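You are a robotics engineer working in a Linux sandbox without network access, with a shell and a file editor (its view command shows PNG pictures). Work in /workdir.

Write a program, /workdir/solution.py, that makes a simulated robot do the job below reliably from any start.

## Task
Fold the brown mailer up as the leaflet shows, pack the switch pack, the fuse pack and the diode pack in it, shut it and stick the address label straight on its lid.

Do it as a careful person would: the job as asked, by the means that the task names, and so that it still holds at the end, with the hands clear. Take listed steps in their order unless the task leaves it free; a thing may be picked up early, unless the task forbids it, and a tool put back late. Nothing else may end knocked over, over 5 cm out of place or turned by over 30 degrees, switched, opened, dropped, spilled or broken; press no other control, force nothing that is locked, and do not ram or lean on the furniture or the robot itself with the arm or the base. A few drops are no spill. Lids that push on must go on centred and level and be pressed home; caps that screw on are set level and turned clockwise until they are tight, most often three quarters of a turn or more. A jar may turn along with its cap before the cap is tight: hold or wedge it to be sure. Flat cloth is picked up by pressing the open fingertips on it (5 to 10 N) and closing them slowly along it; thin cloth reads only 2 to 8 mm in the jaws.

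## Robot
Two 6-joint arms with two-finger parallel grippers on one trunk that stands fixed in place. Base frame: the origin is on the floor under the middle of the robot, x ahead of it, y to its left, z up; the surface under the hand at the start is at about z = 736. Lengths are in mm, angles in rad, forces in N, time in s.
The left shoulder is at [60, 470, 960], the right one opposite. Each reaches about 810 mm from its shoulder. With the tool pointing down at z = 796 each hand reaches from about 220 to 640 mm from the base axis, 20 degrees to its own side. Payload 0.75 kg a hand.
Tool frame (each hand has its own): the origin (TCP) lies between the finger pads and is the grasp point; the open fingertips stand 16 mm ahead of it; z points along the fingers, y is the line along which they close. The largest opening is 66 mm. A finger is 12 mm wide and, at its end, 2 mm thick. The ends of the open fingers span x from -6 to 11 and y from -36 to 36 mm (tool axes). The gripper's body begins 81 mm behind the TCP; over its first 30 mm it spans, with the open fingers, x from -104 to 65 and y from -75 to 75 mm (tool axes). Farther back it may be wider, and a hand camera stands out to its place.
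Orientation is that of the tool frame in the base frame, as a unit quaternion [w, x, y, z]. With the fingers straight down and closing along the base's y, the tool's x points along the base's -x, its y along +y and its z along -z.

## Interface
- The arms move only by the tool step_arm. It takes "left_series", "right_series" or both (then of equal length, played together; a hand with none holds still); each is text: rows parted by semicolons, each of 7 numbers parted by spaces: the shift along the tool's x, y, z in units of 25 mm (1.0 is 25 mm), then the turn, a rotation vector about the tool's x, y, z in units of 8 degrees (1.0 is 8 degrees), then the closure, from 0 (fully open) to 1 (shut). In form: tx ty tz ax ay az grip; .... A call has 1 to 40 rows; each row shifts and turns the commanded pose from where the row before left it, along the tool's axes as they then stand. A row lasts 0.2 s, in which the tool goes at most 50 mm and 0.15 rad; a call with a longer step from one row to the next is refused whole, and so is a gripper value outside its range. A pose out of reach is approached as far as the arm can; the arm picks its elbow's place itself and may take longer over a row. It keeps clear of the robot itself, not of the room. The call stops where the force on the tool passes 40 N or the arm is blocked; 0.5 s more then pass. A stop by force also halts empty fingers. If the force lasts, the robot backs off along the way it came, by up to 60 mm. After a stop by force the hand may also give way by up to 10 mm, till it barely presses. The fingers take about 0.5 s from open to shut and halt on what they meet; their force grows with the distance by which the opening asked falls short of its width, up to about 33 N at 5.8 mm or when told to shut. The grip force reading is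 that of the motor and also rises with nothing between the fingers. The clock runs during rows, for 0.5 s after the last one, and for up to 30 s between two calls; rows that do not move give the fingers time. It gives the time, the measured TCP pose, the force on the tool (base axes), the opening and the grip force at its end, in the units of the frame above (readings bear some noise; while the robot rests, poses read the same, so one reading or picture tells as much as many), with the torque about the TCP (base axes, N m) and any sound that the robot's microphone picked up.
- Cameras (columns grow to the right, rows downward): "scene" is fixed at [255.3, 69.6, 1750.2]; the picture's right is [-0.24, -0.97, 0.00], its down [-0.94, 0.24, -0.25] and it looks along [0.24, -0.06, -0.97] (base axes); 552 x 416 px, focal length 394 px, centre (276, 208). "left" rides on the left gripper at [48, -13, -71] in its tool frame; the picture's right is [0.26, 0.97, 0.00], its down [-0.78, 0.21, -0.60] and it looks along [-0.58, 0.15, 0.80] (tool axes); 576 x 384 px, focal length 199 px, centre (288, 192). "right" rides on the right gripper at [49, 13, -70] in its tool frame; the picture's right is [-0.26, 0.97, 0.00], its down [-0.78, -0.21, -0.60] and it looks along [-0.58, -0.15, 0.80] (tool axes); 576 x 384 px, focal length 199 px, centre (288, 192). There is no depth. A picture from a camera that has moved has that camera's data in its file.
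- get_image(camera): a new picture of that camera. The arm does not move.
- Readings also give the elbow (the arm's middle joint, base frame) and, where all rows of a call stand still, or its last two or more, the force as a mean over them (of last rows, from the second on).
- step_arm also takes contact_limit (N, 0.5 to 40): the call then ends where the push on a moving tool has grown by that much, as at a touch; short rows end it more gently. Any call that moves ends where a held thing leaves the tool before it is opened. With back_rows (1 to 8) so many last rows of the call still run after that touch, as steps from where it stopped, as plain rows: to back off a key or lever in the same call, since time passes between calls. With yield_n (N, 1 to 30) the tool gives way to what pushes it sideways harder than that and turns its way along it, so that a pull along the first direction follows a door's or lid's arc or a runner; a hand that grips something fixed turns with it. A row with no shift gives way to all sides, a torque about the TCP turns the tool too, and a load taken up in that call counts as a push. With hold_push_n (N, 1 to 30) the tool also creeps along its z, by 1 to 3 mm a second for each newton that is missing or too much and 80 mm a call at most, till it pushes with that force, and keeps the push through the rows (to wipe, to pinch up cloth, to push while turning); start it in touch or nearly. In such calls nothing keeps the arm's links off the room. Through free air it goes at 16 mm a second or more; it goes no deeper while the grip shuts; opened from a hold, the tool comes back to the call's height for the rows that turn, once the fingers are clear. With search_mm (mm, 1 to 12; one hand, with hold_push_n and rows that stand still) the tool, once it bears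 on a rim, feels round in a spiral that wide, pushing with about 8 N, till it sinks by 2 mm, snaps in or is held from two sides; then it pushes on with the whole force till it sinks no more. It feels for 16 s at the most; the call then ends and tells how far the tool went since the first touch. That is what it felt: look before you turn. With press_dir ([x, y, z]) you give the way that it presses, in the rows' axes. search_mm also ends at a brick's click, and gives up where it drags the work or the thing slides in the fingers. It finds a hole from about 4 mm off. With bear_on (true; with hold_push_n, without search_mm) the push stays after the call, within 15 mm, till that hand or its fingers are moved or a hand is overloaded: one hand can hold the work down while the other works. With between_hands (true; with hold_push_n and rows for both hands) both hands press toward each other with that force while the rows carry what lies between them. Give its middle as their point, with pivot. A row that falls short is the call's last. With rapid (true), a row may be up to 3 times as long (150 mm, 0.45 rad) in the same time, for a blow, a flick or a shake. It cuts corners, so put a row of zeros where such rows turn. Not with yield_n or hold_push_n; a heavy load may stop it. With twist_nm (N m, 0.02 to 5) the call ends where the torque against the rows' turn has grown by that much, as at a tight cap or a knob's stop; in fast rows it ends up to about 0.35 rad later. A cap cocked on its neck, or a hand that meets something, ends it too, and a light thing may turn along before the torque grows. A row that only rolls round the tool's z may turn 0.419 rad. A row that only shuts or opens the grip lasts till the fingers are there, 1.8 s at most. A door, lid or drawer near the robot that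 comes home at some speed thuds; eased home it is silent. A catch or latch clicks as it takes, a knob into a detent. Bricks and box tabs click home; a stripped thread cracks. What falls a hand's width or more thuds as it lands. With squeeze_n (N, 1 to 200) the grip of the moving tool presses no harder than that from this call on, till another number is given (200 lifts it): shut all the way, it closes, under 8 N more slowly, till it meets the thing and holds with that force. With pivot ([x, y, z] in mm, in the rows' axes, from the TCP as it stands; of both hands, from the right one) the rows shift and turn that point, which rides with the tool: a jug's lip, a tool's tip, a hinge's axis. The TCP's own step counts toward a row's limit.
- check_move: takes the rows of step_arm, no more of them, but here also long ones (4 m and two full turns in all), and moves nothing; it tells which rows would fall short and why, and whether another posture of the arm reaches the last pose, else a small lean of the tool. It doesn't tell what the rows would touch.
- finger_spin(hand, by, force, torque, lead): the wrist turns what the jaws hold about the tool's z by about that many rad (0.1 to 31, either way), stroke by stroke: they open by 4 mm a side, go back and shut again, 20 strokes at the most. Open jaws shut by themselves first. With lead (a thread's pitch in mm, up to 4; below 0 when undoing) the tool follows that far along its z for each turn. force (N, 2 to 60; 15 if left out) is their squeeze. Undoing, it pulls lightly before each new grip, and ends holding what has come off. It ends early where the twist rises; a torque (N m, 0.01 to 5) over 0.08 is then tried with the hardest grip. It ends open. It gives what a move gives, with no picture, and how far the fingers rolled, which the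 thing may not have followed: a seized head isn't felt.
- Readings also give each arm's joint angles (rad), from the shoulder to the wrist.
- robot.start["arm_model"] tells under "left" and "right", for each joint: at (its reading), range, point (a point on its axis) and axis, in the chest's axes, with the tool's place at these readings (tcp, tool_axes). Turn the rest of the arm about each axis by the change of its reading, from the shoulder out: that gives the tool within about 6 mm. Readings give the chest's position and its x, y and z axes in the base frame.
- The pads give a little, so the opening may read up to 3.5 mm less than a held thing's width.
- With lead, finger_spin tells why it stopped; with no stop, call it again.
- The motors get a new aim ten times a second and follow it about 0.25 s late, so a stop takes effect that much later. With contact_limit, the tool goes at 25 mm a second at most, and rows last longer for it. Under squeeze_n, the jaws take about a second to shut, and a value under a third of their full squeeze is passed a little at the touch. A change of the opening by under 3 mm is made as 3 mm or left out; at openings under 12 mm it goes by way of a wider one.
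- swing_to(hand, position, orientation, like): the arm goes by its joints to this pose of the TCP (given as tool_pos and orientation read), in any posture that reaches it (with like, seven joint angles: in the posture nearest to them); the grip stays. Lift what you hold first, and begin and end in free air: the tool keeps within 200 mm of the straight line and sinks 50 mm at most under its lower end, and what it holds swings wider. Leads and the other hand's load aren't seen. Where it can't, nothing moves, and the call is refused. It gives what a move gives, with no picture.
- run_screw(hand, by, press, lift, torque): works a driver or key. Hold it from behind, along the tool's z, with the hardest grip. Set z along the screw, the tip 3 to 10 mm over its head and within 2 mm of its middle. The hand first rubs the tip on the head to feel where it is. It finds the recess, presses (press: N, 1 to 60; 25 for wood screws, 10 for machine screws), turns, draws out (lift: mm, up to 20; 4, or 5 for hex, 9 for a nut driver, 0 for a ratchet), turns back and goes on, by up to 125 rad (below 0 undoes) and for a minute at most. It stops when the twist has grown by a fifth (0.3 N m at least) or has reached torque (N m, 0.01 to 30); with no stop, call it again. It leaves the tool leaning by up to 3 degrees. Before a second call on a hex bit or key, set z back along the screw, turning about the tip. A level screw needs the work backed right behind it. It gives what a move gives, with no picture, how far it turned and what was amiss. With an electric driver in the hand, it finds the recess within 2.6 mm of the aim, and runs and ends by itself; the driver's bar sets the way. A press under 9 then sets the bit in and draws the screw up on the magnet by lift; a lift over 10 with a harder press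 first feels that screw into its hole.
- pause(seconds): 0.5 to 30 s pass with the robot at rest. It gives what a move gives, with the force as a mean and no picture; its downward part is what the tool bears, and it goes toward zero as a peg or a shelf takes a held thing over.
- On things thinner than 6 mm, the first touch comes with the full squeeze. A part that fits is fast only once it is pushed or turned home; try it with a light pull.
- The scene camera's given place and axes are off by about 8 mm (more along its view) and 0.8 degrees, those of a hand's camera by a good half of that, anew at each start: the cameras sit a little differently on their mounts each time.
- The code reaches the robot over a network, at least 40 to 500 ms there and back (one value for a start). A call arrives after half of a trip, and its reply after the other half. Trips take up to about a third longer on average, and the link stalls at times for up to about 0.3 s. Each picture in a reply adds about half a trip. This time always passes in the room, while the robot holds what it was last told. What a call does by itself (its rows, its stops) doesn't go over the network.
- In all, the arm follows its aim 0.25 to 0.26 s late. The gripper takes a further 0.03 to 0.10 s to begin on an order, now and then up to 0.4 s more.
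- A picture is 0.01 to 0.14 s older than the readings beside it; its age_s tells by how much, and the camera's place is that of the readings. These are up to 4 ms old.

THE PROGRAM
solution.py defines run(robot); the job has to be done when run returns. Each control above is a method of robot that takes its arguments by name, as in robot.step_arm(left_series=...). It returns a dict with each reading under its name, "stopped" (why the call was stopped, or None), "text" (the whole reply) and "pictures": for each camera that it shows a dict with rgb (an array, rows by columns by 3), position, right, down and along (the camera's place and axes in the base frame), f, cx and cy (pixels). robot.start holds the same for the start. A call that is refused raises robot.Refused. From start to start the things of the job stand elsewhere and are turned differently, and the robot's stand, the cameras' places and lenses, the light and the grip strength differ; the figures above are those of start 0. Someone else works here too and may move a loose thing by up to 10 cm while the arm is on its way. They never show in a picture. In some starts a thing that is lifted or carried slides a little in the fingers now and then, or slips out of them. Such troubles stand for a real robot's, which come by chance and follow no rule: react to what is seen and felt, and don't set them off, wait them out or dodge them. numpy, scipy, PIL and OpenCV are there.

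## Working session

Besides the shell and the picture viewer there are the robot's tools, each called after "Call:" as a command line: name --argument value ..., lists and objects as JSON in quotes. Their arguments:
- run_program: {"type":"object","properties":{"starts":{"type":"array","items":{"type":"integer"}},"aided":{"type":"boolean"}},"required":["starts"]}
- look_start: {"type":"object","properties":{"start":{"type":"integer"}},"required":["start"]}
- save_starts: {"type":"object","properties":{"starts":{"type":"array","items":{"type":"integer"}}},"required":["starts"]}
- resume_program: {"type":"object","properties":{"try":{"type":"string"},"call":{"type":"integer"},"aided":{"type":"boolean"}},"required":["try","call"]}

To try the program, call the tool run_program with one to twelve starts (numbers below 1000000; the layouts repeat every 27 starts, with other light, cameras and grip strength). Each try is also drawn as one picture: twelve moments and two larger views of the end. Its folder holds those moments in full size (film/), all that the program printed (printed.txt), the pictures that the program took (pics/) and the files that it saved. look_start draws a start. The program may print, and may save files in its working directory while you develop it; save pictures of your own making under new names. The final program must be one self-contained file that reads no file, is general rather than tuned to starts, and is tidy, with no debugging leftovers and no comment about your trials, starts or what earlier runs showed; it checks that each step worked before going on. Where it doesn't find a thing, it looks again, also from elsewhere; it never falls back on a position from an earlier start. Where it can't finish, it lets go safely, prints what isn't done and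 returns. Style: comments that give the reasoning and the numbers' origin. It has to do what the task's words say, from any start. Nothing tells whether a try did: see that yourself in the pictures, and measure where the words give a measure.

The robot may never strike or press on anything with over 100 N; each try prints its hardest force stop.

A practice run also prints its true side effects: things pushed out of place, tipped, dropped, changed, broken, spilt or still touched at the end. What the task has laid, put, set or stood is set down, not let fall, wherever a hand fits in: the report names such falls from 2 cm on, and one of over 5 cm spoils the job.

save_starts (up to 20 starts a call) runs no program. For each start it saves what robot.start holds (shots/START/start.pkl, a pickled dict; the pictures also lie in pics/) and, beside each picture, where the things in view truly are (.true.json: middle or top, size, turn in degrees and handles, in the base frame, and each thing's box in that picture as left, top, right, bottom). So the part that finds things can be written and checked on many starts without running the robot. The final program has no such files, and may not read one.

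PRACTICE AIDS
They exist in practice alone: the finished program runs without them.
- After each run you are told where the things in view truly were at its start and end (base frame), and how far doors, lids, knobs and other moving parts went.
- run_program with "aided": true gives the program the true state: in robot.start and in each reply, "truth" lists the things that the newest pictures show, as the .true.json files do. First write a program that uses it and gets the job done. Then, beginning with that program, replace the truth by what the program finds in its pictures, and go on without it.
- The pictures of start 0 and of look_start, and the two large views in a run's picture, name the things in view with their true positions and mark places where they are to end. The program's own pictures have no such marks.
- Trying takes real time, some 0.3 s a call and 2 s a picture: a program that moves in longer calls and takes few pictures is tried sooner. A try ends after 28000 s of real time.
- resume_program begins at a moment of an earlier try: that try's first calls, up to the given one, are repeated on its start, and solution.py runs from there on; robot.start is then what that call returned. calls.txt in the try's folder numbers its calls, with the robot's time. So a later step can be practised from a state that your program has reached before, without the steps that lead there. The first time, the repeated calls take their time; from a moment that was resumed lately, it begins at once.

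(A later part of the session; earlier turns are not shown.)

```bash
cd /workdir && cat src/55_strokes.py src/58_planning.py
```

```text
# ---------------------------------------------------------------------------
# Strokes: what a hand does, told in the mailer's frame
# ---------------------------------------------------------------------------
# A stroke can be made in many ways, with the hand leaning this way or that.
# All of them are worked out together, so that the arms can take their pick.

DOWN = turn(Y, 180)
BOTH = (1, -1)
ALL_ROUND = np.arange(0, 360, 15)

# axes: the tool's orientation.  spot: where it touches, on the flat blank.  finger: the
# one that touches (+-1, along the tool's y).  follow: the share of a panel's turn that the tool makes too.
Ways = namedtuple('Ways', 'axes spot finger follow cost')
# A pose on a stroke, for each way.  shape is how the mailer is bent by then;
# the hand has to be clear of all its panels but those named in touching.
Key = namedtuple('Key', 'tool gap shape touching speed push wait', defaults=((), 60.0, NO_PUSH, 0.0))


def leaning(azimuth, elevation, roll):
    """The orientation that has the wrist in this direction from the tip.  At roll 180
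    the big camera is uppermost; at 90 the finger +1 is, at 270 the finger -1."""
    return turn(Z, azimuth) @ turn(Y, 90 - np.asarray(elevation)) @ DOWN @ turn(Z, -np.asarray(roll))


def all_ways(spots, azimuths, elevations, rolls, fingers=(1,), follows=(0,)):
    spot, azimuth, elevation, roll, finger, follow = map(np.array, zip(*itertools.product(
        spots, azimuths, elevations, rolls, fingers, follows)))
    return Ways(leaning(azimuth, elevation, roll), spot.astype(float), finger, follow, np.zeros(len(spot)))


def some(ways, index):
    return Ways(*(values[index] for values in ways))


def fingertip(finger, gap):
    return TIP + np.multiply.outer(finger, Y) * gap / 2


def touching(axes, finger, gap, point, toward):
    """The tool pose in which the fingertip's corner that leads in this direction is at the point."""
    lead = np.clip(8 * dot(axes[..., :3, 0], toward), -1, 1)
    return placed(axes, fingertip(finger, gap) + np.multiply.outer(lead, X) * np.ptp(TIP_X) / 2, point)


def backed_off(key, back=30.0, up=12.0):
    return key._replace(tool=shift(up * Z) @ key.tool @ shift(-back * Z), speed=100.0, push=NO_PUSH, wait=0.0)


class Stroke:
    """The ways in which keys_for(shape, ways) leaves the hand clear of table and mailer."""

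    def __init__(self, shape, ways, keys_for, also_clear_of=(), fingers=(1,)):
        self.keys_for = keys_for
        keys = keys_for(shape, ways)
        middle = keys[len(keys) // 2]
        room, alive = np.full(len(ways.cost), np.inf), np.arange(len(ways.cost))
        for key in keys[len(keys) // 2:] + keys[:len(keys) // 2] + [middle._replace(shape=s) for s in also_clear_of]:
            hand = hand_balls(key.gap)
            balls = moved_balls(key.tool[alive], hand)
            gaps = np.minimum(key.shape.distance(balls[..., :3], [n for n in NAMES if n not in key.touching]),
                              balls[..., 2]) - hand[:, 3]
            # The farther from the working tip, the less sure is a ball's place relative to the card.
            tips = fingertip(np.outer(fingers, ways.finger[alive]), key.gap)
            wanted = np.clip(0.15 * norm(hand[:, :3] - tips[:, :, None]).min(0), 0, 12)
            room[alive] = np.minimum(room[alive], ((gaps + 1) / (wanted + 1)).min(1))
            alive = alive[room[alive] > 0.3]
        self.ways = some(ways._replace(cost=ways.cost + 2 * np.maximum(1 - room, 0)), alive)
        self.keys = [key._replace(tool=key.tool[alive]) for key in keys]

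    def thinned(self, count):
        """A copy with no more than that many ways, cheap ones by preference."""
        kept = np.argsort(self.ways.cost + np.random.default_rng(0).uniform(0, 3, len(self.ways.cost)))[:count]
        thin = copy.copy(self)
        thin.ways, thin.keys = some(self.ways, kept), [key._replace(tool=key.tool[kept]) for key in self.keys]
        return thin

    def single(self, index, shape):
        """The keys of one way, for the mailer's shape as it is known now."""
        return [key._replace(tool=key.tool[0]) for key in self.keys_for(shape, some(self.ways, [index]))]


def pressing(shape, spots, also_clear_of=()):
    """The shut fingertips come down on one of these spots (in the mailer's frame)."""
    def keys_for(shape, ways):
        on = Key(touching(ways.axes, 1, 0, ways.spot, -Z), 0, shape)
        return [backed_off(on, 20, 25), on]

    ways = all_ways(spots, ALL_ROUND[::2], (43, 54, 68), (90, 135, 180, 225, 270))
    return Stroke(shape, ways, keys_for, also_clear_of)


def flap_length(name):
    panel = PANELS[name]
    return ((panel.outline - panel.hinge[:2]) @ panel.outward[:2]).max()


def spots_on(name, out, along, z=0.0):
    """Points of the blank that far out from a panel's hinge and along it; z = 0 is the underside."""
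    panel = PANELS[name]
    return [panel.hinge * LEVEL + o * panel.outward + a * hinge_axis(name) + z * Z
            for o in np.atleast_1d(out) for a in along]


def scooping(name, spots, azimuths, elevations, follows=(0,)):
    """Ways with the hand open and leaning outward, where the lower finger does the work."""
    ways = all_ways(spots, heading(PANELS[name].outward) + np.array(azimuths), elevations, (90, 270), follows=follows)
    askew = 1 + dot(unit(ways.axes[:, :3, 2] * LEVEL), PANELS[name].outward)
    return ways._replace(finger=-np.sign(ways.axes[:, 2, 1]), cost=4 * askew)


def prying(shape, name, along, goal=50.0):
    """Raise a flap that lies flat, at one of these places along its cut edge.

    No finger gets under 3 mm card on a table.  But the open hand spans a flap: one fingertip
    stands on it near the hinge, the other pad grips the cut edge, and the hand rocks over.
    The first keeps 7 mm from the crease, in which it would get wedged."""
    panel, gap = PANELS[name], flap_length(name) + 2.5 - 7

    def keys_for(shape, ways):
        # Tilted by 2.5 degrees, the outer fingertip just clears the table.
        flat = touching(turn(hinge_axis(name), -2.5) @ ways.axes, -ways.finger, gap, ways.spot, -Z)
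        # The push toward the hinge moves part of the squeeze from the standing fingertip to the pad.
        keys = [Key(bent.frame[name] @ flat, gap, bent, speed=min(15 + bent.angles[name], 45), push=-18 * Z - 6 * panel.outward)
                for bent in (shape.bent({name: angle}) for angle in np.linspace(0, goal, 5))]
        return [backed_off(keys[0], 0, 30), *keys, backed_off(keys[-1], 15, 20)._replace(gap=OPEN)]

    ways = all_ways(spots_on(name, 7, along, CARD), [heading(panel.outward) + 90], (55, 70, 90, 110, 125), (0, 180))
    ways = ways._replace(finger=np.rint(ways.axes[:, :3, 1] @ panel.outward), cost=10 * (1 + ways.axes[:, 2, 2]))
    return Stroke(shape, ways, keys_for, fingers=BOTH)


def sweeping(shape, name, ways, goal, gap=0.0, dwell=0.0, lead=6.0, rubbing=(), back_to=0.0):
    """Push a panel's underside, without sliding on it, until the hinges have the goal's
    angles; dwell; then ease off along the same arc, to the share back_to of the way."""
    def keys_for(shape, ways):
        def key(share, off=0.0):
            bent = shape.bent({n: (1 - share) * shape.angles[n] + share * goal[n] for n in goal})
            frame = bent.frame[name]
            axis = rotate(frame, hinge_axis(next(iter(goal))))
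            axes = turn(axis, ways.follow * share * sum(goal[n] - shape.angles[n] for n in goal)) @ ways.axes
            point = apply(frame, ways.spot - off * Z)
            point[:, 2] = np.maximum(point[:, 2], 3.0)
            return Key(touching(axes, ways.finger, gap, point, frame[:3, 2]), gap, bent, rubbing)

        first, last = key(0, lead), key(back_to, lead)
        arc = [key(share) for share in np.linspace(0, 1, 7)[1:]]
        home = [key(share) for share in np.linspace(1, back_to, 5)[1:-1]]
        return [backed_off(first), first, *arc[:-1], arc[-1]._replace(wait=dwell), *home, last, backed_off(last)]

    return Stroke(shape, ways, keys_for)


def pinching(shape, name, spots, angles=(), dwell=0.0):
    """Take a flap by its faces, turn it to these angles, dwelling at the first, and let go.
    No second hand is needed: the table takes the hinge's moment under the rest of the blank."""
    panel = PANELS[name]

    def keys_for(shape, ways):
        def key(angle, gap=0.0, **more):
            bent = shape.bent({name: angle})
            return Key(bent.frame[name] @ placed(ways.axes, TIP, ways.spot), gap, bent, (name,), **more)

        # The hand cannot lie flatter than 38 degrees; a lower flap is scooped up by the closing fingers.
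        lack = max(38 - shape.slope(name), 0)
        stops = [shape.angles[name] + lack, *angles]
        keys = [key(stops[0], 28 + 1.7 * lack)._replace(shape=shape, touching=()), key(stops[0], wait=1.0)]
        for a, b, wait in zip(stops, stops[1:], (dwell, 0.0)):
            keys += [key(angle) for angle in np.linspace(a, b, int(abs(b - a) / 18) + 2)[1:-1]] + [key(b, wait=wait)]
        keys.append(key(stops[-1], 36 if angles else keys[0].gap, wait=0.6))
        return [backed_off(keys[0], 40, 5), *keys, backed_off(keys[-1], 40, 5)]

    ways = all_ways(spots, heading(panel.outward) + np.arange(-50, 51, 12.5), [0], (90, 270))
    return Stroke(shape, ways._replace(cost=3 + 3 * ways.axes[:, :3, 2] @ panel.outward), keys_for, fingers=BOTH)


def handles(shape):
    """The pinches by which the mailer can be towed."""
    grips = {'front wall': spots_on('front wall', 42, (-55, -28, 28, 55), MID)}
    if shape.angles['back wall'] < 10:
        grips['tuck'] = spots_on('tuck', 38, (-30, 0, 30), MID)
    for side in SIDES:
        if shape.locked(side):
            grips[f'{side} outer wall'] = spots_on(f'{side} outer wall', 45, (-25, 0, 25), 4.8)
        elif shape.angles[f'{side} outer wall'] < 10:
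            grips[f'{side} inner wall'] = spots_on(f'{side} inner wall', 42, (-28, 0, 28), MID)
    return [pinching(shape, name, spots) for name, spots in grips.items() if shape.slope(name) > 16]
# ---------------------------------------------------------------------------
# Planning: which arm, which way, and where the mailer has to lie for it
# ---------------------------------------------------------------------------
# A task is one stroke, or two for the two hands (the second mostly holds the
# mailer down).  A station is a pose of the mailer on the table.

# mismatch tells from the two hands' spots what it costs to use them together.
Task = namedtuple('Task', 'strokes mismatch', defaults=(lambda a, b: 0,))
Part = namedtuple('Part', 'arm stroke way')


def way_costs(room, arm, stroke, stations):
    """How awkward each way of the stroke is for the arm, by station and way; inf if it cannot be done."""
    wrists = np.array([apply(key.tool, -HAND * Z) for key in stroke.keys], np.float32)
    shoulders = apply(inverse(stations), arm.shoulder).astype(np.float32)
    station, way = np.nonzero(np.all([norm(w - shoulders[:, None]) < 598 for w in wrists], 0))
    strain, before = np.zeros(len(way)), None
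    for key in stroke.keys:
        tool = stations[station] @ key.tool[way]
        q = arm.solve(tool)
        tip = apply(tool, fingertip(stroke.ways.finger[way], key.gap))
        # Each of these is 1 at its limit and 0 where there is room to spare.
        tight = [1 - joint_margin(q) / 0.12,
                 (35 - room.clearance(moved_balls(tool, hand_balls(key.gap)[SPARSE]))) / 25,
                 (abs(q - (q if before is None else before)).max(-1) - 0.5) / 0.4,
                 (40 - room.from_edge[room.cells(tip)]) / 25 * (tip[:, 2] < room.table_z + 8)]
        strain = np.max([strain, *tight], 0)
        station, way, strain, before = (values[strain < 1] for values in (station, way, strain, q))
    costs = np.full((len(stations), len(stroke.ways.cost)), np.inf)
    # The arms were calibrated with the forearm rolled by up to 1.6 rad.
    costs[station, way] = stroke.ways.cost[way] + 4 * strain ** 2 + 0.3 * before[:, 3] ** 2
    return costs


def swept_balls(arm, stroke, ways, station):
    """The room that the arm takes in the course of each of these ways."""
    keys = stroke.keys[::-1][::1 + len(stroke.keys) // 8]
    return np.concatenate([arm.balls(arm.solve(station @ key.tool[ways]), key.gap, SPARSE) for key in keys], -2)


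def cheapest(costs, count):
    order = np.argsort(costs)[:count]
    return order[np.isfinite(costs[order])]


def pair_up(arms, task, costs, stations):
    """The cheapest ways that keep the arms clear of each other at all these stations.  Gives the cost and the parts."""
    strokes = task.strokes
    # A little chance in the short list keeps it from being all of one kind.
    ways = [cheapest(c + np.random.default_rng(0).uniform(0, 3, len(c)), 100) for c in costs]
    if not all(map(len, ways)):
        return np.inf, None
    if len(strokes) == 1:
        return costs[0].min(), [Part(arms[0], strokes[0], costs[0].argmin())]
    total = (costs[0][ways[0], None] + costs[1][ways[1]]
             + task.mismatch(strokes[0].ways.spot[ways[0], None], strokes[1].ways.spot[ways[1]]))
    first, second = ([swept_balls(*part, station).astype(np.float32) for station in stations]
                     for part in zip(arms, strokes, ways))
    best = (np.inf, None)
    for k, row in enumerate(total):
        worth = np.flatnonzero(row < best[0])
        if len(worth):
            apart = np.min([balls_apart(a[k], b[worth]) for a, b in zip(first, second)], 0)
            row = row[worth] + np.where(apart > 10, 4 * np.maximum((35 - apart) / 25, 0) ** 2, np.inf)
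            if row.min() < best[0]:
                best = (row.min(), list(map(Part, arms, strokes, (ways[0][k], ways[1][worth[row.argmin()]]))))
    return best


def cast_task(room, arms, task, station):
    """Share a task out among the arms.  Gives the cost and the parts."""
    return min((pair_up(order, task, [way_costs(room, *part, station[None])[0] for part in zip(order, task.strokes)],
                        [station]) for order in (arms, arms[::-1])), key=lambda option: option[0])


# Two fingertips turn the blank without slipping if they press small panels at least this far apart.
DRAG_SPREAD = 240.0


def lying_spots(shape):
    """The middles of the small panels that lie flat on the table, on their top face."""
    return np.reshape([shape.corners(name).mean(0) * LEVEL + CARD * Z for name in NAMES
                       if shape.corners(name)[:, 2].max() < 6 and name.endswith(('ear', 'wing', 'er wall'))], (-1, 3))


def hold_strain(room, arms, shape, stations):
    """Roughly how hard it is to shift and to turn the mailer at these stations: from 0 (easy) to 1 (impossible)."""
    towing = np.full(len(stations), np.inf)
    for count, stroke, arm in itertools.product((4, 24), handles(shape), arms[::-1]):
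        dear = towing > 3
        towing[dear] = np.minimum(towing[dear], way_costs(room, arm, stroke.thinned(count), stations[dear]).min(1, initial=np.inf))
    spots = lying_spots(shape)
    there = apply(stations[:, None], spots)
    left, right = np.maximum([(norm((there - shoulder) * LEVEL) - 600) / 60 for shoulder in SHOULDER.values()],
                             np.maximum((45 - room.from_edge[room.cells(there)]) / 25, 0.25))
    a, b = np.nonzero(norm(spots - spots[:, None]) > DRAG_SPREAD)
    turning = np.minimum(np.clip(towing / 6 - 0.5, 0, 1), np.maximum(left[:, a], right[:, b]).min(1, initial=1))
    return np.minimum(turning, np.minimum(left, right).min(1, initial=1)), turning


class Stations:
    """A grid of stations, and the shortest way to slide the mailer to each of them."""

    TICKS = np.arange(200, 621, 20.0), np.arange(-420, 161, 20.0), np.arange(0, 360, 10.0)
    LEVER = 2.5  # mm of sliding that a degree of turning counts as

    def __init__(self, room, arms, mailer):
        self.room, self.arms, self.start = room, arms, mailer.pose
        x, y, yaw = np.meshgrid(*self.TICKS, indexing='ij')
        self.poses = lying(x, y, room.table_z, yaw).reshape(-1, 4, 4)
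        self.crowding = np.concatenate([room.crowding(mailer, part) for part in np.array_split(self.poses, 30)])
        free, strains = self.crowding < 1, np.ones((2, x.size))
        strains[:, free] = np.maximum(self.crowding[free], hold_strain(room, arms, mailer.at(np.eye(4)), self.poses[free]))
        toll, turning_toll = np.where(strains < 1, 1 + 30 * strains ** 2, np.inf)
        self.crowding = strains[0]
        index = np.arange(x.size).reshape(x.shape)
        links = []
        for step in itertools.product((-1, 0, 1), repeat=3):
            a, b = index.ravel(), np.roll(index, step, (0, 1, 2)).ravel()
            length = self.apart(self.poses[a], self.poses[b])
            tolls = np.maximum(turning_toll[a], turning_toll[b]) if step[2] else toll[b]
            links.append(np.c_[a, b, length * np.where(length > 0, tolls, 0)][length < 40])
        near = np.flatnonzero(self.apart(self.poses, self.start) < 36)
        links.append(np.c_[np.full(len(near), x.size), near, (self.apart(self.poses[near], self.start) + 1) * toll[near]])
        a, b, length = np.concatenate(links).T
        use = np.isfinite(length) & (length > 0)
        graph = sparse.csr_matrix((length[use], (a[use].astype(int), b[use].astype(int))), (x.size + 1,) * 2)
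        effort, self.previous = dijkstra(graph, indices=x.size, return_predecessors=True)
        self.effort = effort[:-1]

    @classmethod
    def apart(cls, a, b):
        return np.hypot(norm(a[..., :2, 3] - b[..., :2, 3]), cls.LEVER * wrap(yaw_of(a) - yaw_of(b)))

    @classmethod
    def in_steps(cls, track, step):
        return np.concatenate([track[:1]] + [between(a, b, np.linspace(0, 1, int(cls.apart(a, b) / step) + 2)[1:])
                                             for a, b in zip(track, track[1:])])

    def track(self, goal):
        """The poses on the way from the start to a station."""
        if goal == len(self.poses):
            return self.start[None]
        return np.concatenate([self.track(self.previous[goal]), self.poses[[goal]]])

    def best_for(self, tasks, random):
        """A station that serves the first of the tasks and as many as possible of those after it."""
        open_to = np.flatnonzero(np.isfinite(self.effort))
        stations = random.permutation(open_to)[:1500]
        costs = self.effort[stations] / 200 + 6 * self.crowding[stations] ** 2
        rounds = []
        for task in tasks:
            alone = np.array([[way_costs(self.room, arm, stroke.thinned(60), self.poses[stations]).min(1, initial=np.inf)
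                               for stroke in task.strokes] for arm in self.arms])
            costs = costs + (alone[:, 0] + alone[::-1, 1:].sum(1)).min(0)
            keep = cheapest(costs, 400)
            if not len(keep):
                break
            stations, costs = stations[keep], costs[keep]
            rounds.append((task, stations, costs))
        # So far each arm was taken by itself; the best few stations now have to pass the full test.
        served = {}
        for _, stations, _ in rounds:
            for station in stations[[k * k for k in range(8) if k * k < len(stations)]]:
                if station not in served:
                    costs = (cast_task(self.room, self.arms, task, self.poses[station])[0] for task, _, _ in rounds)
                    gains = np.cumsum([9 - cost for cost in itertools.takewhile(np.isfinite, costs)])
                    served[station] = max(gains, default=-np.inf) - self.effort[station] / 200 - 6 * self.crowding[station] ** 2
        if max(served.values(), default=-np.inf) == -np.inf:
            raise Setback('there is no place on the table where the arms can do this')
        return max(served, key=served.get)
```

```bash
cd /workdir && cat src/65_handling.py src/70_folding.py dev/hooks.py dev/aid.py; sed -n 1,84p src/30_kinematics.py | grep -n "^[A-Z]\|^def\|\"\"\""
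```

```text
# ---------------------------------------------------------------------------
# Handling the mailer
# ---------------------------------------------------------------------------

# Card grips the table about as hard as it is pressed on it, and a fingertip grips card a little better.
HOLDING_FORCE, DRAGGING_FORCE = 16.0, 10.0


class Handler(Bench):
    def keys(self, part):
        """A part's keys in the room, for the mailer as it is known now."""
        pose = self.mailer.pose
        return [key._replace(tool=pose @ key.tool, push=rotate(pose, key.push))
                for key in part.stroke.single(part.way, self.shape)]

    def path(self, part, keys):
        path = Path(part.arm)
        for key in keys:
            path.line(key.tool, key.speed, fingertip(part.stroke.ways.finger[part.way], key.gap), key.gap, key.push)
            path.wait(key.wait)
        return path

    def approach(self, parts):
        """Bring the hands to their first keys.  Tells whether the mailer still lies where it did."""
        firsts = {part.arm: self.keys(part)[0] for part in parts}
        self.travel({**{arm: (PARKED, OPEN) for arm in self.rig.arms},
                     **{arm: (arm.solve(key.tool), key.gap) for arm, key in firsts.items()}})
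        before = self.mailer.pose
        self.look(*firsts)
        return Stations.apart(before, self.mailer.pose) < 12

    def engage(self, task, later=(), together=0):
        """Make ready for a task, sliding the mailer if need be to where it and later ones can be done."""
        goal = None
        for _ in range(14):
            cost, parts = cast_task(self.room, self.rig.arms, task, self.mailer.pose)
            later, tasks = itertools.tee(later)
            if cost > 7 or goal is not None or any(cast_task(self.room, self.rig.arms, other, self.mailer.pose)[0] > 7
                                                   for other in itertools.islice(tasks, together)):
                stations = Stations(self.room, self.rig.arms, self.mailer)
                arrived = goal is not None and Stations.apart(stations.start, stations.poses[goal]) < 14
                if goal is None or stations.effort[goal] == np.inf or (arrived and not parts):
                    later, tasks = itertools.tee(later)
                    goal = stations.best_for(itertools.chain([task], tasks), self.random)
                if not parts or Stations.apart(stations.start, stations.poses[goal]) > 14:
                    self.slide(stations.track(goal))
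                    continue
            if self.approach(parts):
                return parts
        raise Setback('the mailer does not get to where it can be worked on')

    def press(self, parts, force):
        """Bring pressing fingertips down on the card."""
        tools = [self.keys(part)[-1].tool for part in parts]
        self.rig.move(*[Path(part.arm).line(shift(6 * Z) @ tool).wait() for part, tool in zip(parts, tools)])
        self.rig.settle(*[part.arm for part in parts], within=2.5)
        self.rig.move(*[Path(part.arm).line(tool, 20).wait(0.4, push=-force * Z) for part, tool in zip(parts, tools)])

    def lift_off(self, *arms, gap=None):
        """Take the load off where the hands are, then draw them back."""
        self.rig.move(*[Path(arm).through([arm.joints()], push=NO_PUSH).wait(gap=gap).by(8 * Z, 15 if gap else 40)
                        .line(shift(25 * Z) @ arm.tool() @ shift(-20 * Z)) for arm in arms], squeeze_n=200)

    def slide(self, track):
        """Slide the mailer along the track as far as one hold allows."""
        carry, parts, track = self.hold_for(track)
        if self.approach(parts):
            carry(parts, np.concatenate([[self.mailer.pose], track[1:]]))
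            self.look(*[part.arm for part in parts])

    def hold_for(self, track):
        """The hold with which the mailer gets farthest: how it is used, its parts and its stretch of the track."""
        arms, shape = self.rig.arms, self.shape
        holds = [(self.tow, Task([stroke]), [arm], track) for stroke in handles(shape) for arm in arms[::-1]]
        if len(lying_spots(shape)):
            both = Task([pressing(shape, lying_spots(shape))] * 2, lambda a, b: np.where(norm(a - b) > DRAG_SPREAD, 0, np.inf))
            # One fingertip, near the centre of mass, can shift the blank but not turn it.
            straight = np.r_[True, np.cumprod(abs(wrap(yaw_of(track[1:]) - yaw_of(track[1]))) < 5) > 0]
            holds += [(self.drag, both, arms, track)] + [
                (self.drag, Task([pressing(shape, [(0, 25, CARD)])]), [arm], pose_of(track[0, :3, :3], track[straight, :3, 3]))
                for arm in arms]
        costs = [[np.maximum.accumulate(way_costs(self.room, *part, poses)) for part in zip(users, task.strokes)]
                 for _, task, users, poses in holds]
        for limit, least in ((5, min(len(track), 4)), (20, 2)):
            for count, ((carry, task, users, poses), cost) in itertools.product(range(len(track), least - 1, -1), zip(holds, costs)):
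                if count <= len(poses):
                    cost, parts = pair_up(users, task, [c[count - 1] for c in cost], poses[:count][::-3])
                    if cost < limit:
                        return carry, parts, poses[:count]
        raise Setback('the arms find no hold to slide the mailer by')

    def drag(self, parts, track):
        """Drag the blank by the friction of fingertips, looking after every few steps whether it still follows."""
        holds = {part.arm: inverse(track[0]) @ self.keys(part)[-1].tool for part in parts}
        self.press(parts, DRAGGING_FORCE)
        poses = Stations.in_steps(track, 10)
        for first in range(0, len(poses) - 1, 6):
            leg, paths = poses[first:first + 7], [Path(arm) for arm in holds]
            for path, hold in zip(paths, holds.values()):
                for q, ahead in zip(path.arm.solve(leg[1:] @ hold), unit(np.diff(apply(leg @ hold, TIP), axis=0))):
                    path.through([q], push=DRAGGING_FORCE * (0.5 * ahead - Z))
            self.rig.move(*paths)
            self.mailer = self.mailer.at(leg[-1])
            self.look(*holds)
            if max(norm(apply(self.mailer.pose @ hold, TIP) - apply(arm.tool(), TIP)) for arm, hold in holds.items()) > 14:
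                break
        self.lift_off(*holds)

    def tow(self, parts, track):
        """Take the mailer along by a flap.  That is lifted a little, so that the arm's sag does not press it on the table."""
        (part,), rig = parts, self.rig
        arm, keys = part.arm, self.keys(part)
        self.reach_in(part, keys)
        tools = Stations.in_steps(track, 14) @ inverse(track[0]) @ keys[2].tool
        rig.move(self.path(part, keys[2:3]).by(4 * Z, 20).through(arm.solve(shift(4 * Z) @ tools)).by(-4 * Z, 20))
        self.mailer = self.mailer.at(track[-1])
        rig.move(self.path(part, self.keys(part)[3:]))

    def reach_in(self, part, keys):
        """The first two keys of a stroke are free of the card, so the aim can be corrected there."""
        for key, within in zip(keys, (3.0, 2.0)):
            self.rig.move(self.path(part, [key]).wait())
            self.rig.settle(part.arm, within=within)

    def recover(self):
        """After a setback: let go, get clear and look afresh."""
        low = [arm for arm in self.rig.arms if arm.tool()[2, 3] < self.rig.table_z + 60]
        self.lift_off(*low)
        self.park()
        self.look()

    def perform(self, parts):
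        """Make the first part's stroke while the other hand, if it has a part, holds the mailer down."""
        self.press(parts[1:], HOLDING_FORCE)
        keys = self.keys(parts[0])
        self.reach_in(parts[0], keys)
        self.rig.move(self.path(parts[0], keys[2:]))
        self.lift_off(*[part.arm for part in parts[1:]])

    def pry(self, parts):
        """The squeeze has to carry the flap's edge by friction, yet not make the other fingertip slip."""
        (part,), rig = parts, self.rig
        _, down, *rocking, _ = self.keys(part)
        rig.move(Path(part.arm).line(shift(7 * Z) @ down.tool, 40))
        rig.settle(part.arm, within=1.2)
        rig.move(Path(part.arm).line(down.tool, 15).wait(0.6, push=down.push * Z).wait(gap=down.gap - 14)
                 .wait(0.8, push=down.push).wait(0.4), squeeze_n=8.5)
        rig.move(self.path(part, [key._replace(gap=part.arm.gap) for key in rocking]))
        self.lift_off(part.arm, gap=OPEN)
# ---------------------------------------------------------------------------
# The folds
# ---------------------------------------------------------------------------

UPPER_ROLLS = (90, 135, 180, 225, 270)


def on_card(xs, ys):
    return [(sign * x, y, CARD) for sign in BOTH for x in xs for y in ys]


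def out_of_line(a, b):
    """A push that is far to one side of the hold twists the blank up."""
    return (abs(a[..., 0] - b[..., 0]) / 90) ** 4


def pry_tuck(shape):
    return Task([prying(shape, 'tuck', (-30, 0, 30))])


def lift_lid(shape):
    """The lid's hinge and the tuck's give by some degrees under this push, and spring back."""
    goal = {'back wall': 100, 'lid': 12, 'tuck': shape.angles['tuck'] + 7}
    ways = scooping('tuck', spots_on('tuck', 44, (-50, 0, 50)), range(-75, 76, 15), (32, 40))
    ways = some(ways, ways.axes[:, :3, 2] @ Y + ways.axes[:, 0, 2] * ways.spot[:, 0] / 50 < -0.5)
    return Task([sweeping(shape, 'tuck', ways, goal, OPEN, lead=12, rubbing=('tuck',), back_to=0.4),
                 pressing(shape, on_card((20, 60, 138), (-15, 20)), [shape.bent(goal)])], out_of_line)


def crease_back_wall(shape, depth):
    goal, now = {'back wall': depth}, shape.angles['back wall']
    ways = all_ways(spots_on('lid', (15, 35, 60), (-58, 58)), range(30, 151, 15), (15, 22, 30, 42), UPPER_ROLLS,
                    follows=(0, 0.25, 0.5))
    return Task([sweeping(shape, 'lid', ways, goal, dwell=14, back_to=(78 - now) / (depth - now)),
                 pressing(shape, on_card([138], (-10, 15, 40)), [shape.bent({'back wall': a}) for a in (120, depth)])],
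                out_of_line)


def pry_front_wall(shape):
    return Task([prying(shape, 'front wall', (-55, -25, 25, 55))])


def crease_front_wall(shape, depth):
    return Task([pinching(shape, 'front wall', spots_on('front wall', 42, (-55, -28, 28, 55), MID), (depth, 88), 14)])
# ---- development hooks (not part of the final program) ----
import pickle, time, os, sys, traceback, json
np.set_printoptions(suppress=True, linewidth=220, precision=1)
SHORT={'front wall':'F','back wall':'B','right front ear':'RFe','right back ear':'RBe','left front ear':'LFe','left back ear':'LBe','right outer wall':'Ro','right wall top':'Rt','right inner wall':'Ri','left outer wall':'Lo','left wall top':'Lt','left inner wall':'Li','lid':'lid','right wing':'Rw','left wing':'Lw','tuck':'tuck'}
def tname(n): return 'brown mailer '+{'tuck':'tuck flap','right wing':'right lid wing','left wing':'left lid wing'}.get(n,n)
def astr(A): return ' '.join(f'{SHORT[k]}{v:.0f}' for k,v in A.items() if k in SHORT and abs(v)>1.5)
B=None
class Spy:
    def __init__(s,robot,n=0):
        s.r=robot; s.start=robot.start; s.Refused=robot.Refused; s.n=n; s.truth={}; s.fresh={}; s.f=open('log.txt','w',buffering=1); s.pk=open('log.pkl','wb'); s.t=0; s.t0=time.time(); s.note(robot.start)
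        global SPY; SPY=s
    def note(s,r):
        s.fresh={t['name']:t for t in r.get('truth') or []}; s.truth.update(s.fresh); s.t=r.get('time',s.t)
    def __getattr__(s,k):
        if k.startswith('__'): raise AttributeError(k)
        def call(**kw):
            r=getattr(s.r,k)(**kw); s.n+=1; s.note(r)
            e={a:b for a,b in r.items() if a!='pictures'}; e.update(n=s.n,call=k,camera=kw.get('camera'),cmd=B and {a.name:(a.sent,a.q,a.sense,a.push,a.zero,a.trim,a.foot,a.mount) for a in B.rig.arms},mailer=B and B.mailer and (B.mailer.pose,B.mailer.angles),true=(s.truth.get('brown mailer'),s.angles()))
            pickle.dump(e,s.pk); s.pk.flush()
            if r.get('stopped'): log('STOP',r['stopped'][:150])
            for l in r.get('text','').split('\n'):
                if 'sound' in l or 'short' in l: log('  >>',l[:200])
            return r
        return call
    def angles(s): return {n:s.truth[tname(n)]['now'] for n in NAMES if tname(n) in s.truth}
    def tstr(s):
        m=s.truth.get('brown mailer')
        return (f"M{[int(v) for v in m['centre']]}/{m['yaw']:.0f}/{m['tilt']:.0f} " if m else '')+astr(s.angles())
def log(*a): print(SPY.n,f'{SPY.t:.0f}s',*a,file=SPY.f)
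def save(b,tag):
    rig=b.rig
    st=dict(n=SPY.n,truth=SPY.truth,arms=[dict(a.__dict__) for a in rig.arms],rig={k:v for k,v in rig.__dict__.items() if k not in('robot','left','right','arms')},
            pose=b.mailer.pose,angles=b.mailer.angles,room=b.room.__dict__,rest={k:v for k,v in b.__dict__.items() if k not in('rig','mailer','room')})
    import gzip; pickle.dump(st,gzip.open(f'state_{SPY.n}.gz','wb',1)); log('SAVED',tag)
def load(b):
    """resume: find the saved state whose readings equal robot.start"""
    import gzip,glob
    me=os.getcwd().split('_')[-1]
    for f in [os.environ['STATE']] if 'STATE' in os.environ else [f for f in open('/workdir/dev/resume.txt').read().split() if f.split('/')[0].split('_')[-1]==me]:
        st=pickle.load(gzip.open(f'/workdir/runs/{f}.gz' if '/' in f else f'/workdir/mock/{f}.gz'))
        if all(norm(np.subtract(st['arms'][0]['reply'][k],SPY.start[k]))<3 for k in('left_tool_pos','right_tool_pos')) and abs(st['arms'][0]['reply']['time']-SPY.start['time'])<10: break
    else: raise SystemExit('no state matches')
    SPY.n=st['n']; SPY.truth={**st['truth'],**SPY.truth}
    for a,d in zip(b.rig.arms,st['arms']): a.habits=np.zeros((2,6)); a.__dict__.update(d)
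    b.rig.__dict__.update(st['rig']); b.mailer=Mailer(st['pose'],st['angles']); b.room=Room.__new__(Room); b.room.__dict__.update(st['room']); b.__dict__.update(st['rest'])
def ps(p): return f'({p[0,3]:.1f},{p[1,3]:.1f})/{yaw_of(p):.1f}'
def wstr(p):
    w=p.stroke.ways; a=w.axes[p.way]; z=-a[:3,2]; az=heading(z); el=np.degrees(np.arcsin(np.clip(z[2],-1,1))); r=-yaw_of(inverse(leaning(az,el,0))@a)%360
    return f'{p.arm.name[0].upper()}@{w.spot[p.way].round().astype(int).tolist()} az{az:.0f} el{el:.0f} r{r:.0f}'.replace(', ',',')
def tipm(b,arm,finger=0,gap=OPEN): return apply(inverse(b.mailer.pose)@arm.tool(),fingertip(finger,gap))
def fm(b,arm): return rotate(inverse(b.mailer.pose),arm.reading('wrist_force')).round()
def trace(cls,name,show):
    f=getattr(cls,name)
    def g(self,*a,**k):
        r=f(self,*a,**k); t=show(self,r,*a,**k)
        if t: log(name,t)
        return r
    setattr(cls,name,g)
_view=Rig.view
def _aided_view(self,arm=None):
    v=_view(self,arm)
    if B.mailer is not None: B.mailer=B.mailer.bent(SPY.angles())
    return v
Rig.view=_aided_view
LAST=[0]; OUT=[{}]
def show_look(b,r,*a):
    t=SPY.tstr().replace(', ',',')
    if t!=LAST[0] and not any(x.push.any() for x in b.rig.arms): LAST[0]=t; return f'{ps(b.mailer.pose)} {t}'
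trace(Bench,'look',show_look)
trace(Handler,'drag',lambda b,r,parts,track:ps(track[-1]))
trace(Handler,'engage',lambda b,r,*a:' '.join(map(wstr,r)))
def begin(robot,cls):
    global B
    if robot.start['time']>1:
        B=b=cls.__new__(cls); b.rig=Rig.__new__(Rig); b.rig.robot=Spy(robot); b.rig.left,b.rig.right=b.rig.arms=[Arm.__new__(Arm) for _ in range(2)]; load(b)
    else:
        B=b=cls(Spy(robot))
        b.rig.move(*[Path(a).through(joint_line(a.q,PARKED)) for a in b.rig.arms])
        log('scatter',b.calibrate(),ps(b.mailer.pose),b.rig.table_z,SPY.tstr()); save(b,'cal')
    return b
def run(robot):
    try: main(robot)
    except Exception: log(' < '.join(f'{f.name}:{f.lineno}' for f in traceback.extract_tb(sys.exc_info()[2])[::-1]),repr(sys.exc_info()[1]))
    raise SystemExit('test')
trace(Handler,'tow',lambda b,r,parts,track:wstr(parts[0])+ps(track[-1]))
def steps(b,STEPS,tries=2):
    for i,(t,how,out,done) in enumerate(STEPS):
      for k in range(tries+1):
        if done(b.mailer.angles): break
        if k==tries: return
        def later():
            s=b.shape.bent(out)
            for t,_,o,_ in STEPS[i+1:]: yield t(s); s=s.bent(o)
        OUT[0]=out; task=t(b.shape); log('step',i,[len(k.ways.cost) for k in task.strokes])
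        try:
            parts=b.engage(task,later(),int(how=='pry'))
            getattr(b,how)(parts); b.look(*[p.arm for p in parts]); save(b,'')
        except Setback as e: log('SETBACK',i,e); b.recover()
    log('DONE')
def fine(name,rows=8):
    """log the true angles every few rows of this method"""
    f=getattr(Handler,name)
    def g(b,*a,**k):
        global CALL_ROWS
        CALL_ROWS=rows; take=Rig.take; seen=[SPY.angles()]; o=[]
        def t(s,r):
            take(s,r); A=SPY.angles(); d={n:v for n,v in A.items() if abs(v-seen[0].get(n,0))>2.5}
            if d: seen[0].update(d); m=SPY.truth['brown mailer']; o.append(' '.join(f'{SHORT[k]}{v:.0f}' for k,v in d.items())+(f" T{m['tilt']:.0f}" if m['tilt']>1.5 else ''))
        Rig.take=t
        try: return f(b,*a,**k)
        finally:
            CALL_ROWS=40; Rig.take=take
            if o: log(name,'|'.join(o))
    setattr(Handler,name,g)
8:UPPER_ARM, FOREARM, HAND = 305.85, 300.0, 199.7
9:JOINT_AXES = Z, Y, Y, Z, Y, Z
10:SHOULDER = {'left': np.array([60.0, 470.0, 960.0]), 'right': np.array([60.0, -470.0, 960.0])}
13:JOINT_LOW = np.array([-2.6, -1.2, 0.3, -2.95, 0.3, -2.95])
14:JOINT_HIGH = np.array([2.6, 1.37, 2.7, 2.95, 2.1, 2.95])
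16:OPEN = 66.0
18:TIP_Z, TIP_X = 15.5, (-1.0, 8.5)
19:TIP = np.array([np.mean(TIP_X), 0.0, TIP_Z])
22:def link_frames(shoulder, q):
23:    """The frames of the six joints and, last, of the tool."""
30:def forward(shoulder, q):
34:def backward(shoulder, tool):
35:    """Joints for a tool pose, elbow up and wrist pitch positive.  Out of reach,
36:    the elbow comes out straight, which is outside its allowed range."""
48:def joint_margin(q):
49:    """How far (rad) the nearest joint is from its end.  The wrist bends less toward
50:    the side of the big camera, which would meet the forearm."""
55:def hand_balls(gap):
56:    """Balls (x, y, z, radius in the tool frame) that fill the hand at this opening."""
70:SPARSE = np.r_[4, 7, 16, 19, 24:39]
73:def moved_balls(pose, balls):
78:FOREARM_BALLS = np.array([(0, 0, z, 40) for z in (0, 60, 120, 180, 240)], float)
81:def balls_apart(a, b):
82:    """The least gap between two sets of balls."""
```

```bash
cd /workdir && cat > dev/x_scoop.py <<'E'
ROWS=[]
def wedging(shape,name,along,els,gap,goal=14):
    panel=PANELS[name]
    def keys_for(shape,ways):
        def key(a,off=0):
            bent=shape.bent({name:a}); p=apply(bent.frame[name],ways.spot)+off*panel.outward
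            return Key(touching(ways.axes,ways.finger,gap,p,-Z),gap,bent,(name,))
        ks=[key(0,5)]+[key(a) for a in (0,goal,45)]
        return [backed_off(ks[0],20,20),*ks]
    return Stroke(shape,scooping(name,spots_on(name,flap_length(name),along,1.),(-30,-15,0,15,30),els),keys_for)
def series(b,name,el,gap,r,n):
    rig=b.rig; u=r.uniform; Q=PANELS[name]
    st=wedging(b.shape,name,(-35,35) if name=='front wall' else (-25,0,25),[el],gap)
    st.ways.cost[:]=u(0,3,len(st.ways.cost))
    hold=pressing(b.shape,[(x,y,CARD) for x in(-115,-35,35,115) for y in (0,83) if (abs(x)<80 or y==0) and (np.array([x,y,0])-Q.hinge)@Q.outward<-30])
    parts=b.engage(Task([st,hold],lambda a,c:(abs((a-c)@hinge_axis(name))/50)**4)); part=parts[0]; arm=part.arm; f=part.stroke.ways.finger[part.way]; tip=fingertip(f,gap)
    for k in range(n):
        P,N,speed=u(6,20),u(-1,6),r.choice([10,50]); o={}
        out=rotate(b.mailer.pose,Q.outward); hover,land,edge,up,_=b.keys(part)
        def rec(k):
            e=tipm(b,arm,f,gap)
            tau=(backward(arm.shoulder,arm.sent)-backward(arm.shoulder,arm.reported())+SAG*sum(arm.torques(l,p*Z,-w*Z) for l,p,w in WEIGHTS))*STIFFNESS
            F=np.linalg.lstsq(np.array([arm.torques(6,TIP,v) for v in (np.cross(out,Z),-out,-Z)]).T,tau,rcond=None)[0]
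            o.update({n+k:float(v) for n,v in dict(a=SPY.angles().get(name,-9),z=e[2],e=(e-Q.hinge)@Q.outward-flap_length(name),l=e@hinge_axis(name),Fl=F[0],Fi=F[1],Fn=F[2],g=arm.reading('gripper_width')).items()})
        b.press(parts[1:],22)
        rig.move(Path(arm).line(shift(6*Z)@land.tool,60).wait()); rig.settle(arm,within=2)
        rig.move(Path(arm).line(land.tool,15).wait(.4,push=-6*Z)); rec('0')
        off=shift((apply(arm.tool(),tip)-apply(land.tool,tip))*Z); arm.trim[:3]=0
        rig.move(Path(arm).line(off@edge.tool,15,push=-N*Z-P*out/2).wait(.4,push=-N*Z-P*out)); rec('1')
        rig.move(Path(arm).wait(push=-P*out).line(off@up.tool,speed)); rec('2')
        rig.move(Path(arm).line(off@shift(2*Z)@edge.tool,60,push=NO_PUSH).by(10*out).line(hover.tool),Path(parts[1].arm).wait(.8).wait(push=NO_PUSH).by(15*Z))
        a=part.stroke.ways.axes[part.way]; c=apply(edge.tool,tip); was=b.mailer.pose; b.look(arm,parts[1].arm)
        ROWS.append(dict(o,name=name,el=el,gap=gap,P=P,N=N,speed=speed,arm=arm.name,az=round(abs(wrap(heading(-a[:3,2])-heading(Q.outward)))),moved=float(Stations.apart(was,b.mailer.pose)),s2=0,
            radial=float(unit((c-arm.shoulder)*LEVEL)@out),reach=float(norm((c-arm.shoulder)*LEVEL))))
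        pickle.dump(ROWS,open('rows.pkl','wb'))
def main(robot):
    b=begin(robot,Handler); r=np.random.default_rng(int(b.mailer.pose[0,3]))
    for name in ('front wall','right inner wall','left inner wall'):
        for el,gap in ((32,OPEN),(42,OPEN),(55,OPEN),(42,0),(55,20)):
            try: series(b,name,el,gap,r,1 if 'MOCK' in globals() else 4)
            except Setback as e: log(e); b.recover()
E
sed -i "s/^for r in R: r\['slid'\].*//" dev/st.py
./go.sh x_scoop 048_start0/state_52 048_start3/state_52 048_start6/state_52 039_start8/state_52 2>&1 | tail -30
```

```text
61 143s engage L@[-35,-114,1] az-75 el42 r270 R@[-35,83,3] az-0 el68 r225
69 164s engage L@[-35,-114,1] az-60 el55 r90 R@[-35,83,3] az-0 el68 r225
78 187s engage L@[-35,-114,1] az-90 el42 r270 R@[-35,0,3] az-0 el68 r180
86 208s engage L@[-35,-114,1] az-75 el55 r90 R@[-35,83,3] az-0 el68 r225
94 226s engage R@[215,25,1] az30 el32 r90 L@[-35,0,3] az-120 el54 r180
102 240s engage R@[215,25,1] az30 el42 r90 L@[-35,0,3] az-120 el54 r180
110 256s engage R@[215,25,1] az30 el55 r90 L@[-35,0,3] az-120 el54 r180
118 272s engage R@[215,25,1] az30 el42 r90 L@[-35,0,3] az-120 el54 r180
126 287s engage R@[215,25,1] az30 el55 r90 L@[-35,0,3] az-120 el54 r180
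135 314s engage L@[-215,-25,1] az-150 el32 r90 R@[-35,0,3] az-0 el68 r180
143 333s engage L@[-215,-25,1] az-150 el42 r270 R@[-35,0,3] az-0 el68 r180
151 348s engage L@[-215,-25,1] az-150 el55 r270 R@[-35,0,3] az-0 el68 r180
159 367s engage L@[-215,-25,1] az-150 el42 r90 R@[-115,0,3] az-0 el68 r225
167 387s engage L@[-215,-25,1] az-150 el55 r270 R@[-115,0,3] az-0 el68 r225
```

Call:
resume_program --try "048_start0" --call 52 --aided true

```text
start 0: the program crashed; ended at 1265 s after 778 calls; force stops 1, the hardest at 40 N; side effects: none; picture: runs/050_start0/film.png
truly, at the start (base frame, mm): brown mailer middle [406.0, -111.0, 738.0], turned -129.0 degrees; switch pack middle [404.0, 105.0, 744.0], turned 122.0 degrees; brown mailer inside top [410.0, -113.0, 739.0], turned -129.0 degrees; fuse pack middle [424.0, 185.0, 744.0], turned -158.0 degrees; diode pack middle [598.0, 109.0, 744.0], turned -28.0 degrees; address label middle [674.0, 129.0, 812.0], turned -113.0 degrees; brown mailer right front ear middle [279.0, -139.0, 738.0], turned to -0.0 degrees (shut 90.0, open 0.0); brown mailer front wall middle [342.0, -59.0, 738.0], turned to 0.0 degrees (shut 90.0, open 0.0); brown mailer right outer wall middle [334.0, -200.0, 738.0], turned to -0.0 degrees (shut 90.0, open 0.0); brown mailer right wall top middle [312.0, -228.0, 738.0], turned to -0.0 degrees (shut 90.0, open 0.0); brown mailer left front ear middle [407.0, 20.0, 738.0], turned to -0.0 degrees (shut 90.0, open 0.0); brown mailer right inner wall middle [291.0, -254.0, 738.0], turned to -0.0 degrees (shut 90.0, open 0.0); brown mailer right back ear middle [405.0, -242.0, 738.0], turned to 0.0 degrees (shut 90.0, open 0.0); brown mailer back wall middle [471.0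, -163.0, 738.0], turned to -0.0 degrees (shut 90.0, open 0.0); brown mailer left outer wall middle [479.0, -21.0, 738.0], turned to -0.0 degrees (shut 90.0, open 0.0); brown mailer left wall top middle [501.0, 6.0, 738.0], turned to -0.0 degrees (shut 90.0, open 0.0)
truly, at the end (base frame, mm): brown mailer middle [425.0, -166.0, 738.0], turned -111.0 degrees; switch pack middle [404.0, 105.0, 744.0], turned 122.0 degrees; brown mailer inside top [429.0, -167.0, 739.0], turned -111.0 degrees; fuse pack middle [424.0, 185.0, 744.0], turned -158.0 degrees; diode pack middle [598.0, 109.0, 744.0], turned -28.0 degrees; address label middle [674.0, 129.0, 812.0], turned -113.0 degrees; brown mailer right outer wall middle [384.0, -273.0, 738.0], turned to -0.0 degrees (shut 90.0, open 0.0); brown mailer right wall top middle [372.0, -306.0, 738.0], turned to 0.9 degrees (shut 90.0, open 0.0); brown mailer left inner wall middle [491.0, 5.0, 745.0], turned to 13.4 degrees (shut 90.0, open 0.0); brown mailer right inner wall middle [360.0, -338.0, 739.0], turned to 1.0 degrees (shut 90.0, open 0.0); brown mailer right front ear middle [313.0, -233.0, 738.0], turned to 1.4 degrees (shut 90.0, open 0.0); brown mailer right back ear middle [465.0, -291.0, 738.0], turned to 1.4 degrees (shut 90.0, open 0.0); brown mailer left wall top middle [479.0, -26.0, 738.0], turned to 0.0 degrees (shut 90.0, open 0.0); brown mailer left outer wall middle [466.0, -58.0, 738.0], turned to 0.0 degrees (shut 90.0, open 0.0); brown mailer front wall middle [348.0, -137.0, 738.0], turned to 0.0 degrees (shut 90.0, open 0.0); brown mailer back wall middle [503.0, -196.0, 738.0], turned to -0.0 degrees (shut 90.0, open 0.0)
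truly, parts that move: brown mailer right front ear turns from 90 (shut) to 0 (open) degrees: -0 at the start, -0 to 3.6 on the way, 1.4 at the end; brown mailer front wall turns from 90 (shut) to 0 (open) degrees: 0 at the start, 0 to 9 on the way, 0 at the end; brown mailer right outer wall turns from 90 (shut) to 0 (open) degrees: -0 at the start, -0 to 7.4 on the way, -0 at the end; brown mailer right wall top turns from 90 (shut) to 0 (open) degrees: -0 at the start, -0 to 11.2 on the way, 0.9 at the end; brown mailer left front ear turns from 90 (shut) to 0 (open) degrees: -0 at the start, -0 to 2.4 on the way, 1 at the end; brown mailer right inner wall turns from 90 (shut) to 0 (open) degrees: -0 at the start, -0 to 10.7 on the way, 1 at the end; brown mailer right back ear turns from 90 (shut) to 0 (open) degrees: 0 at the start, 0 to 3.5 on the way, 1.4 at the end; brown mailer back wall turns from 90 (shut) to 0 (open) degrees: -0 at the start, -0 to 8.2 on the way, -0 at the end
test
```

```bash
cd /workdir && cat > dev/st3.py <<'E'
import pickle,glob,sys,numpy as np,itertools
R=[dict(r,start=int(f.split('start')[1].split('/')[0])) for p in sys.argv[1].split(',') for f in sorted(glob.glob(f'/workdir/runs/{p}*/rows.pkl')) for r in pickle.load(open(f,'rb')) if 'a2' in r]
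for k,v in itertools.groupby(R,lambda r:(r['start'],r['name'][:7],r['arm'][0],r['el'],int(r['gap']),r['az'])):
    v=list(v); print(*k,'rad%.1f'%v[0]['radial'],'|'.join(' '.join(f'{r[n]:.{int(n[0] in "ze")}f}' for n in sys.argv[2:]) for r in v))
E
python3 dev/st3.py 050 P Fi1 Fn1 z0 z1 e1 a2; grep -v "look\|engage" runs/050_start0/log.txt
```

```text
0 front w l 32 66 15 rad-0.9 11 26 18 1.9 2.1 -1.3 -0|10 24 15 2.1 2.0 -1.6 -0|20 25 13 1.6 1.7 -6.0 5
0 front w l 42 66 15 rad-1.0 9 25 16 1.4 1.9 -1.1 1|16 25 12 1.5 2.6 -5.0 6|7 25 16 1.6 1.7 -0.2 2|13 31 19 1.5 2.0 -0.2 4
0 front w l 55 66 15 rad-1.0 15 25 14 1.5 2.9 -3.8 6|20 26 13 1.6 3.4 -5.7 9|7 24 16 1.3 1.7 0.0 2|9 24 17 1.2 1.5 0.2 2
0 front w l 42 0 15 rad-1.0 14 25 14 1.3 3.5 -4.3 1|15 27 15 1.5 3.9 -3.5 1|8 31 20 1.4 1.2 1.1 1|13 29 18 1.6 1.6 -0.5 1
0 right i r 32 66 15 rad-0.6 20 20 -4 2.1 2.7 -1.1 7|19 7 10 2.0 2.3 -7.5 2|17 23 8 2.4 2.0 -1.2 8|13 21 9 1.8 2.2 0.3 6
0 right i r 42 66 15 rad-0.6 7 5 9 2.2 1.8 -3.3 2|17 5 6 3.1 3.8 -9.9 2|16 5 10 2.5 3.9 -8.9 3|15 3 8 2.1 4.1 -10.7 2
0 right i r 55 66 30 rad-0.6 11 7 12 2.8 3.8 -5.5 8|9 1 9 3.8 5.4 -7.2 -0|14 -5 -18 4.1 7.9 -11.9 -0|12 -6 -16 3.7 9.1 -12.7 -0
0 right i r 42 0 30 rad-0.7 9 14 10 1.2 0.8 -0.0 0|13 19 16 0.8 0.8 0.4 1|18 8 -13 2.7 2.4 -3.9 1|15 16 9 1.8 1.3 -2.0 1
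0 right i r 55 20 30 rad-0.7 20 10 10 1.7 3.8 -10.6 9|11 4 8 2.3 2.1 -6.1 5|14 7 12 2.3 5.8 -9.6 7|20 9 8 3.4 6.8 -11.7 11
0 left in l 32 66 15 rad-0.4 17 26 16 1.7 2.0 0.6 11|17 29 15 1.6 2.0 0.9 13|10 19 13 1.4 2.3 1.1 8|9 19 13 1.6 1.9 0.7 1
0 left in l 42 66 30 rad-0.4 15 11 16 2.0 2.3 -25.1 5|18 8 12 1.8 1.7 -38.8 6|15 21 16 1.9 2.1 -11.8 5|14 20 16 1.5 2.3 -12.1 5
0 left in l 55 66 30 rad-0.4 19 28 19 1.5 1.7 -7.2 31|12 10 14 1.2 1.5 -21.3 21|11 12 16 1.6 1.8 -17.1 21|8 11 14 1.4 1.5 -13.6 21
0 left in l 42 0 0 rad-0.4 13 16 13 1.1 1.9 -11.9 33|15 22 17 1.1 1.6 -11.8 27|6 9 13 1.0 1.0 -10.8 21|6 11 13 0.9 0.7 -2.3 20
0 left in l 55 20 0 rad-0.4 18 7 13 1.2 3.4 -42.2 21|14 4 8 1.2 4.5 -32.3 20|17 4 10 1.1 1.1 -39.4 21|11 6 10 1.5 2.5 -23.1 19
96 187s the left arm cannot follow a line
267 448s STOP stopped in row 2 (left hand): the force on the tool passed its limit at 40 N (the readings are from after the stop); the commanded pose is now the mea
269 450s a move was cut short (stopped in row 2 (left hand): the force on the tool passed i)
288 482s drag (400.0,-180.0)/-110.0
304 498s drag (400.0,-180.0)/-110.0
```

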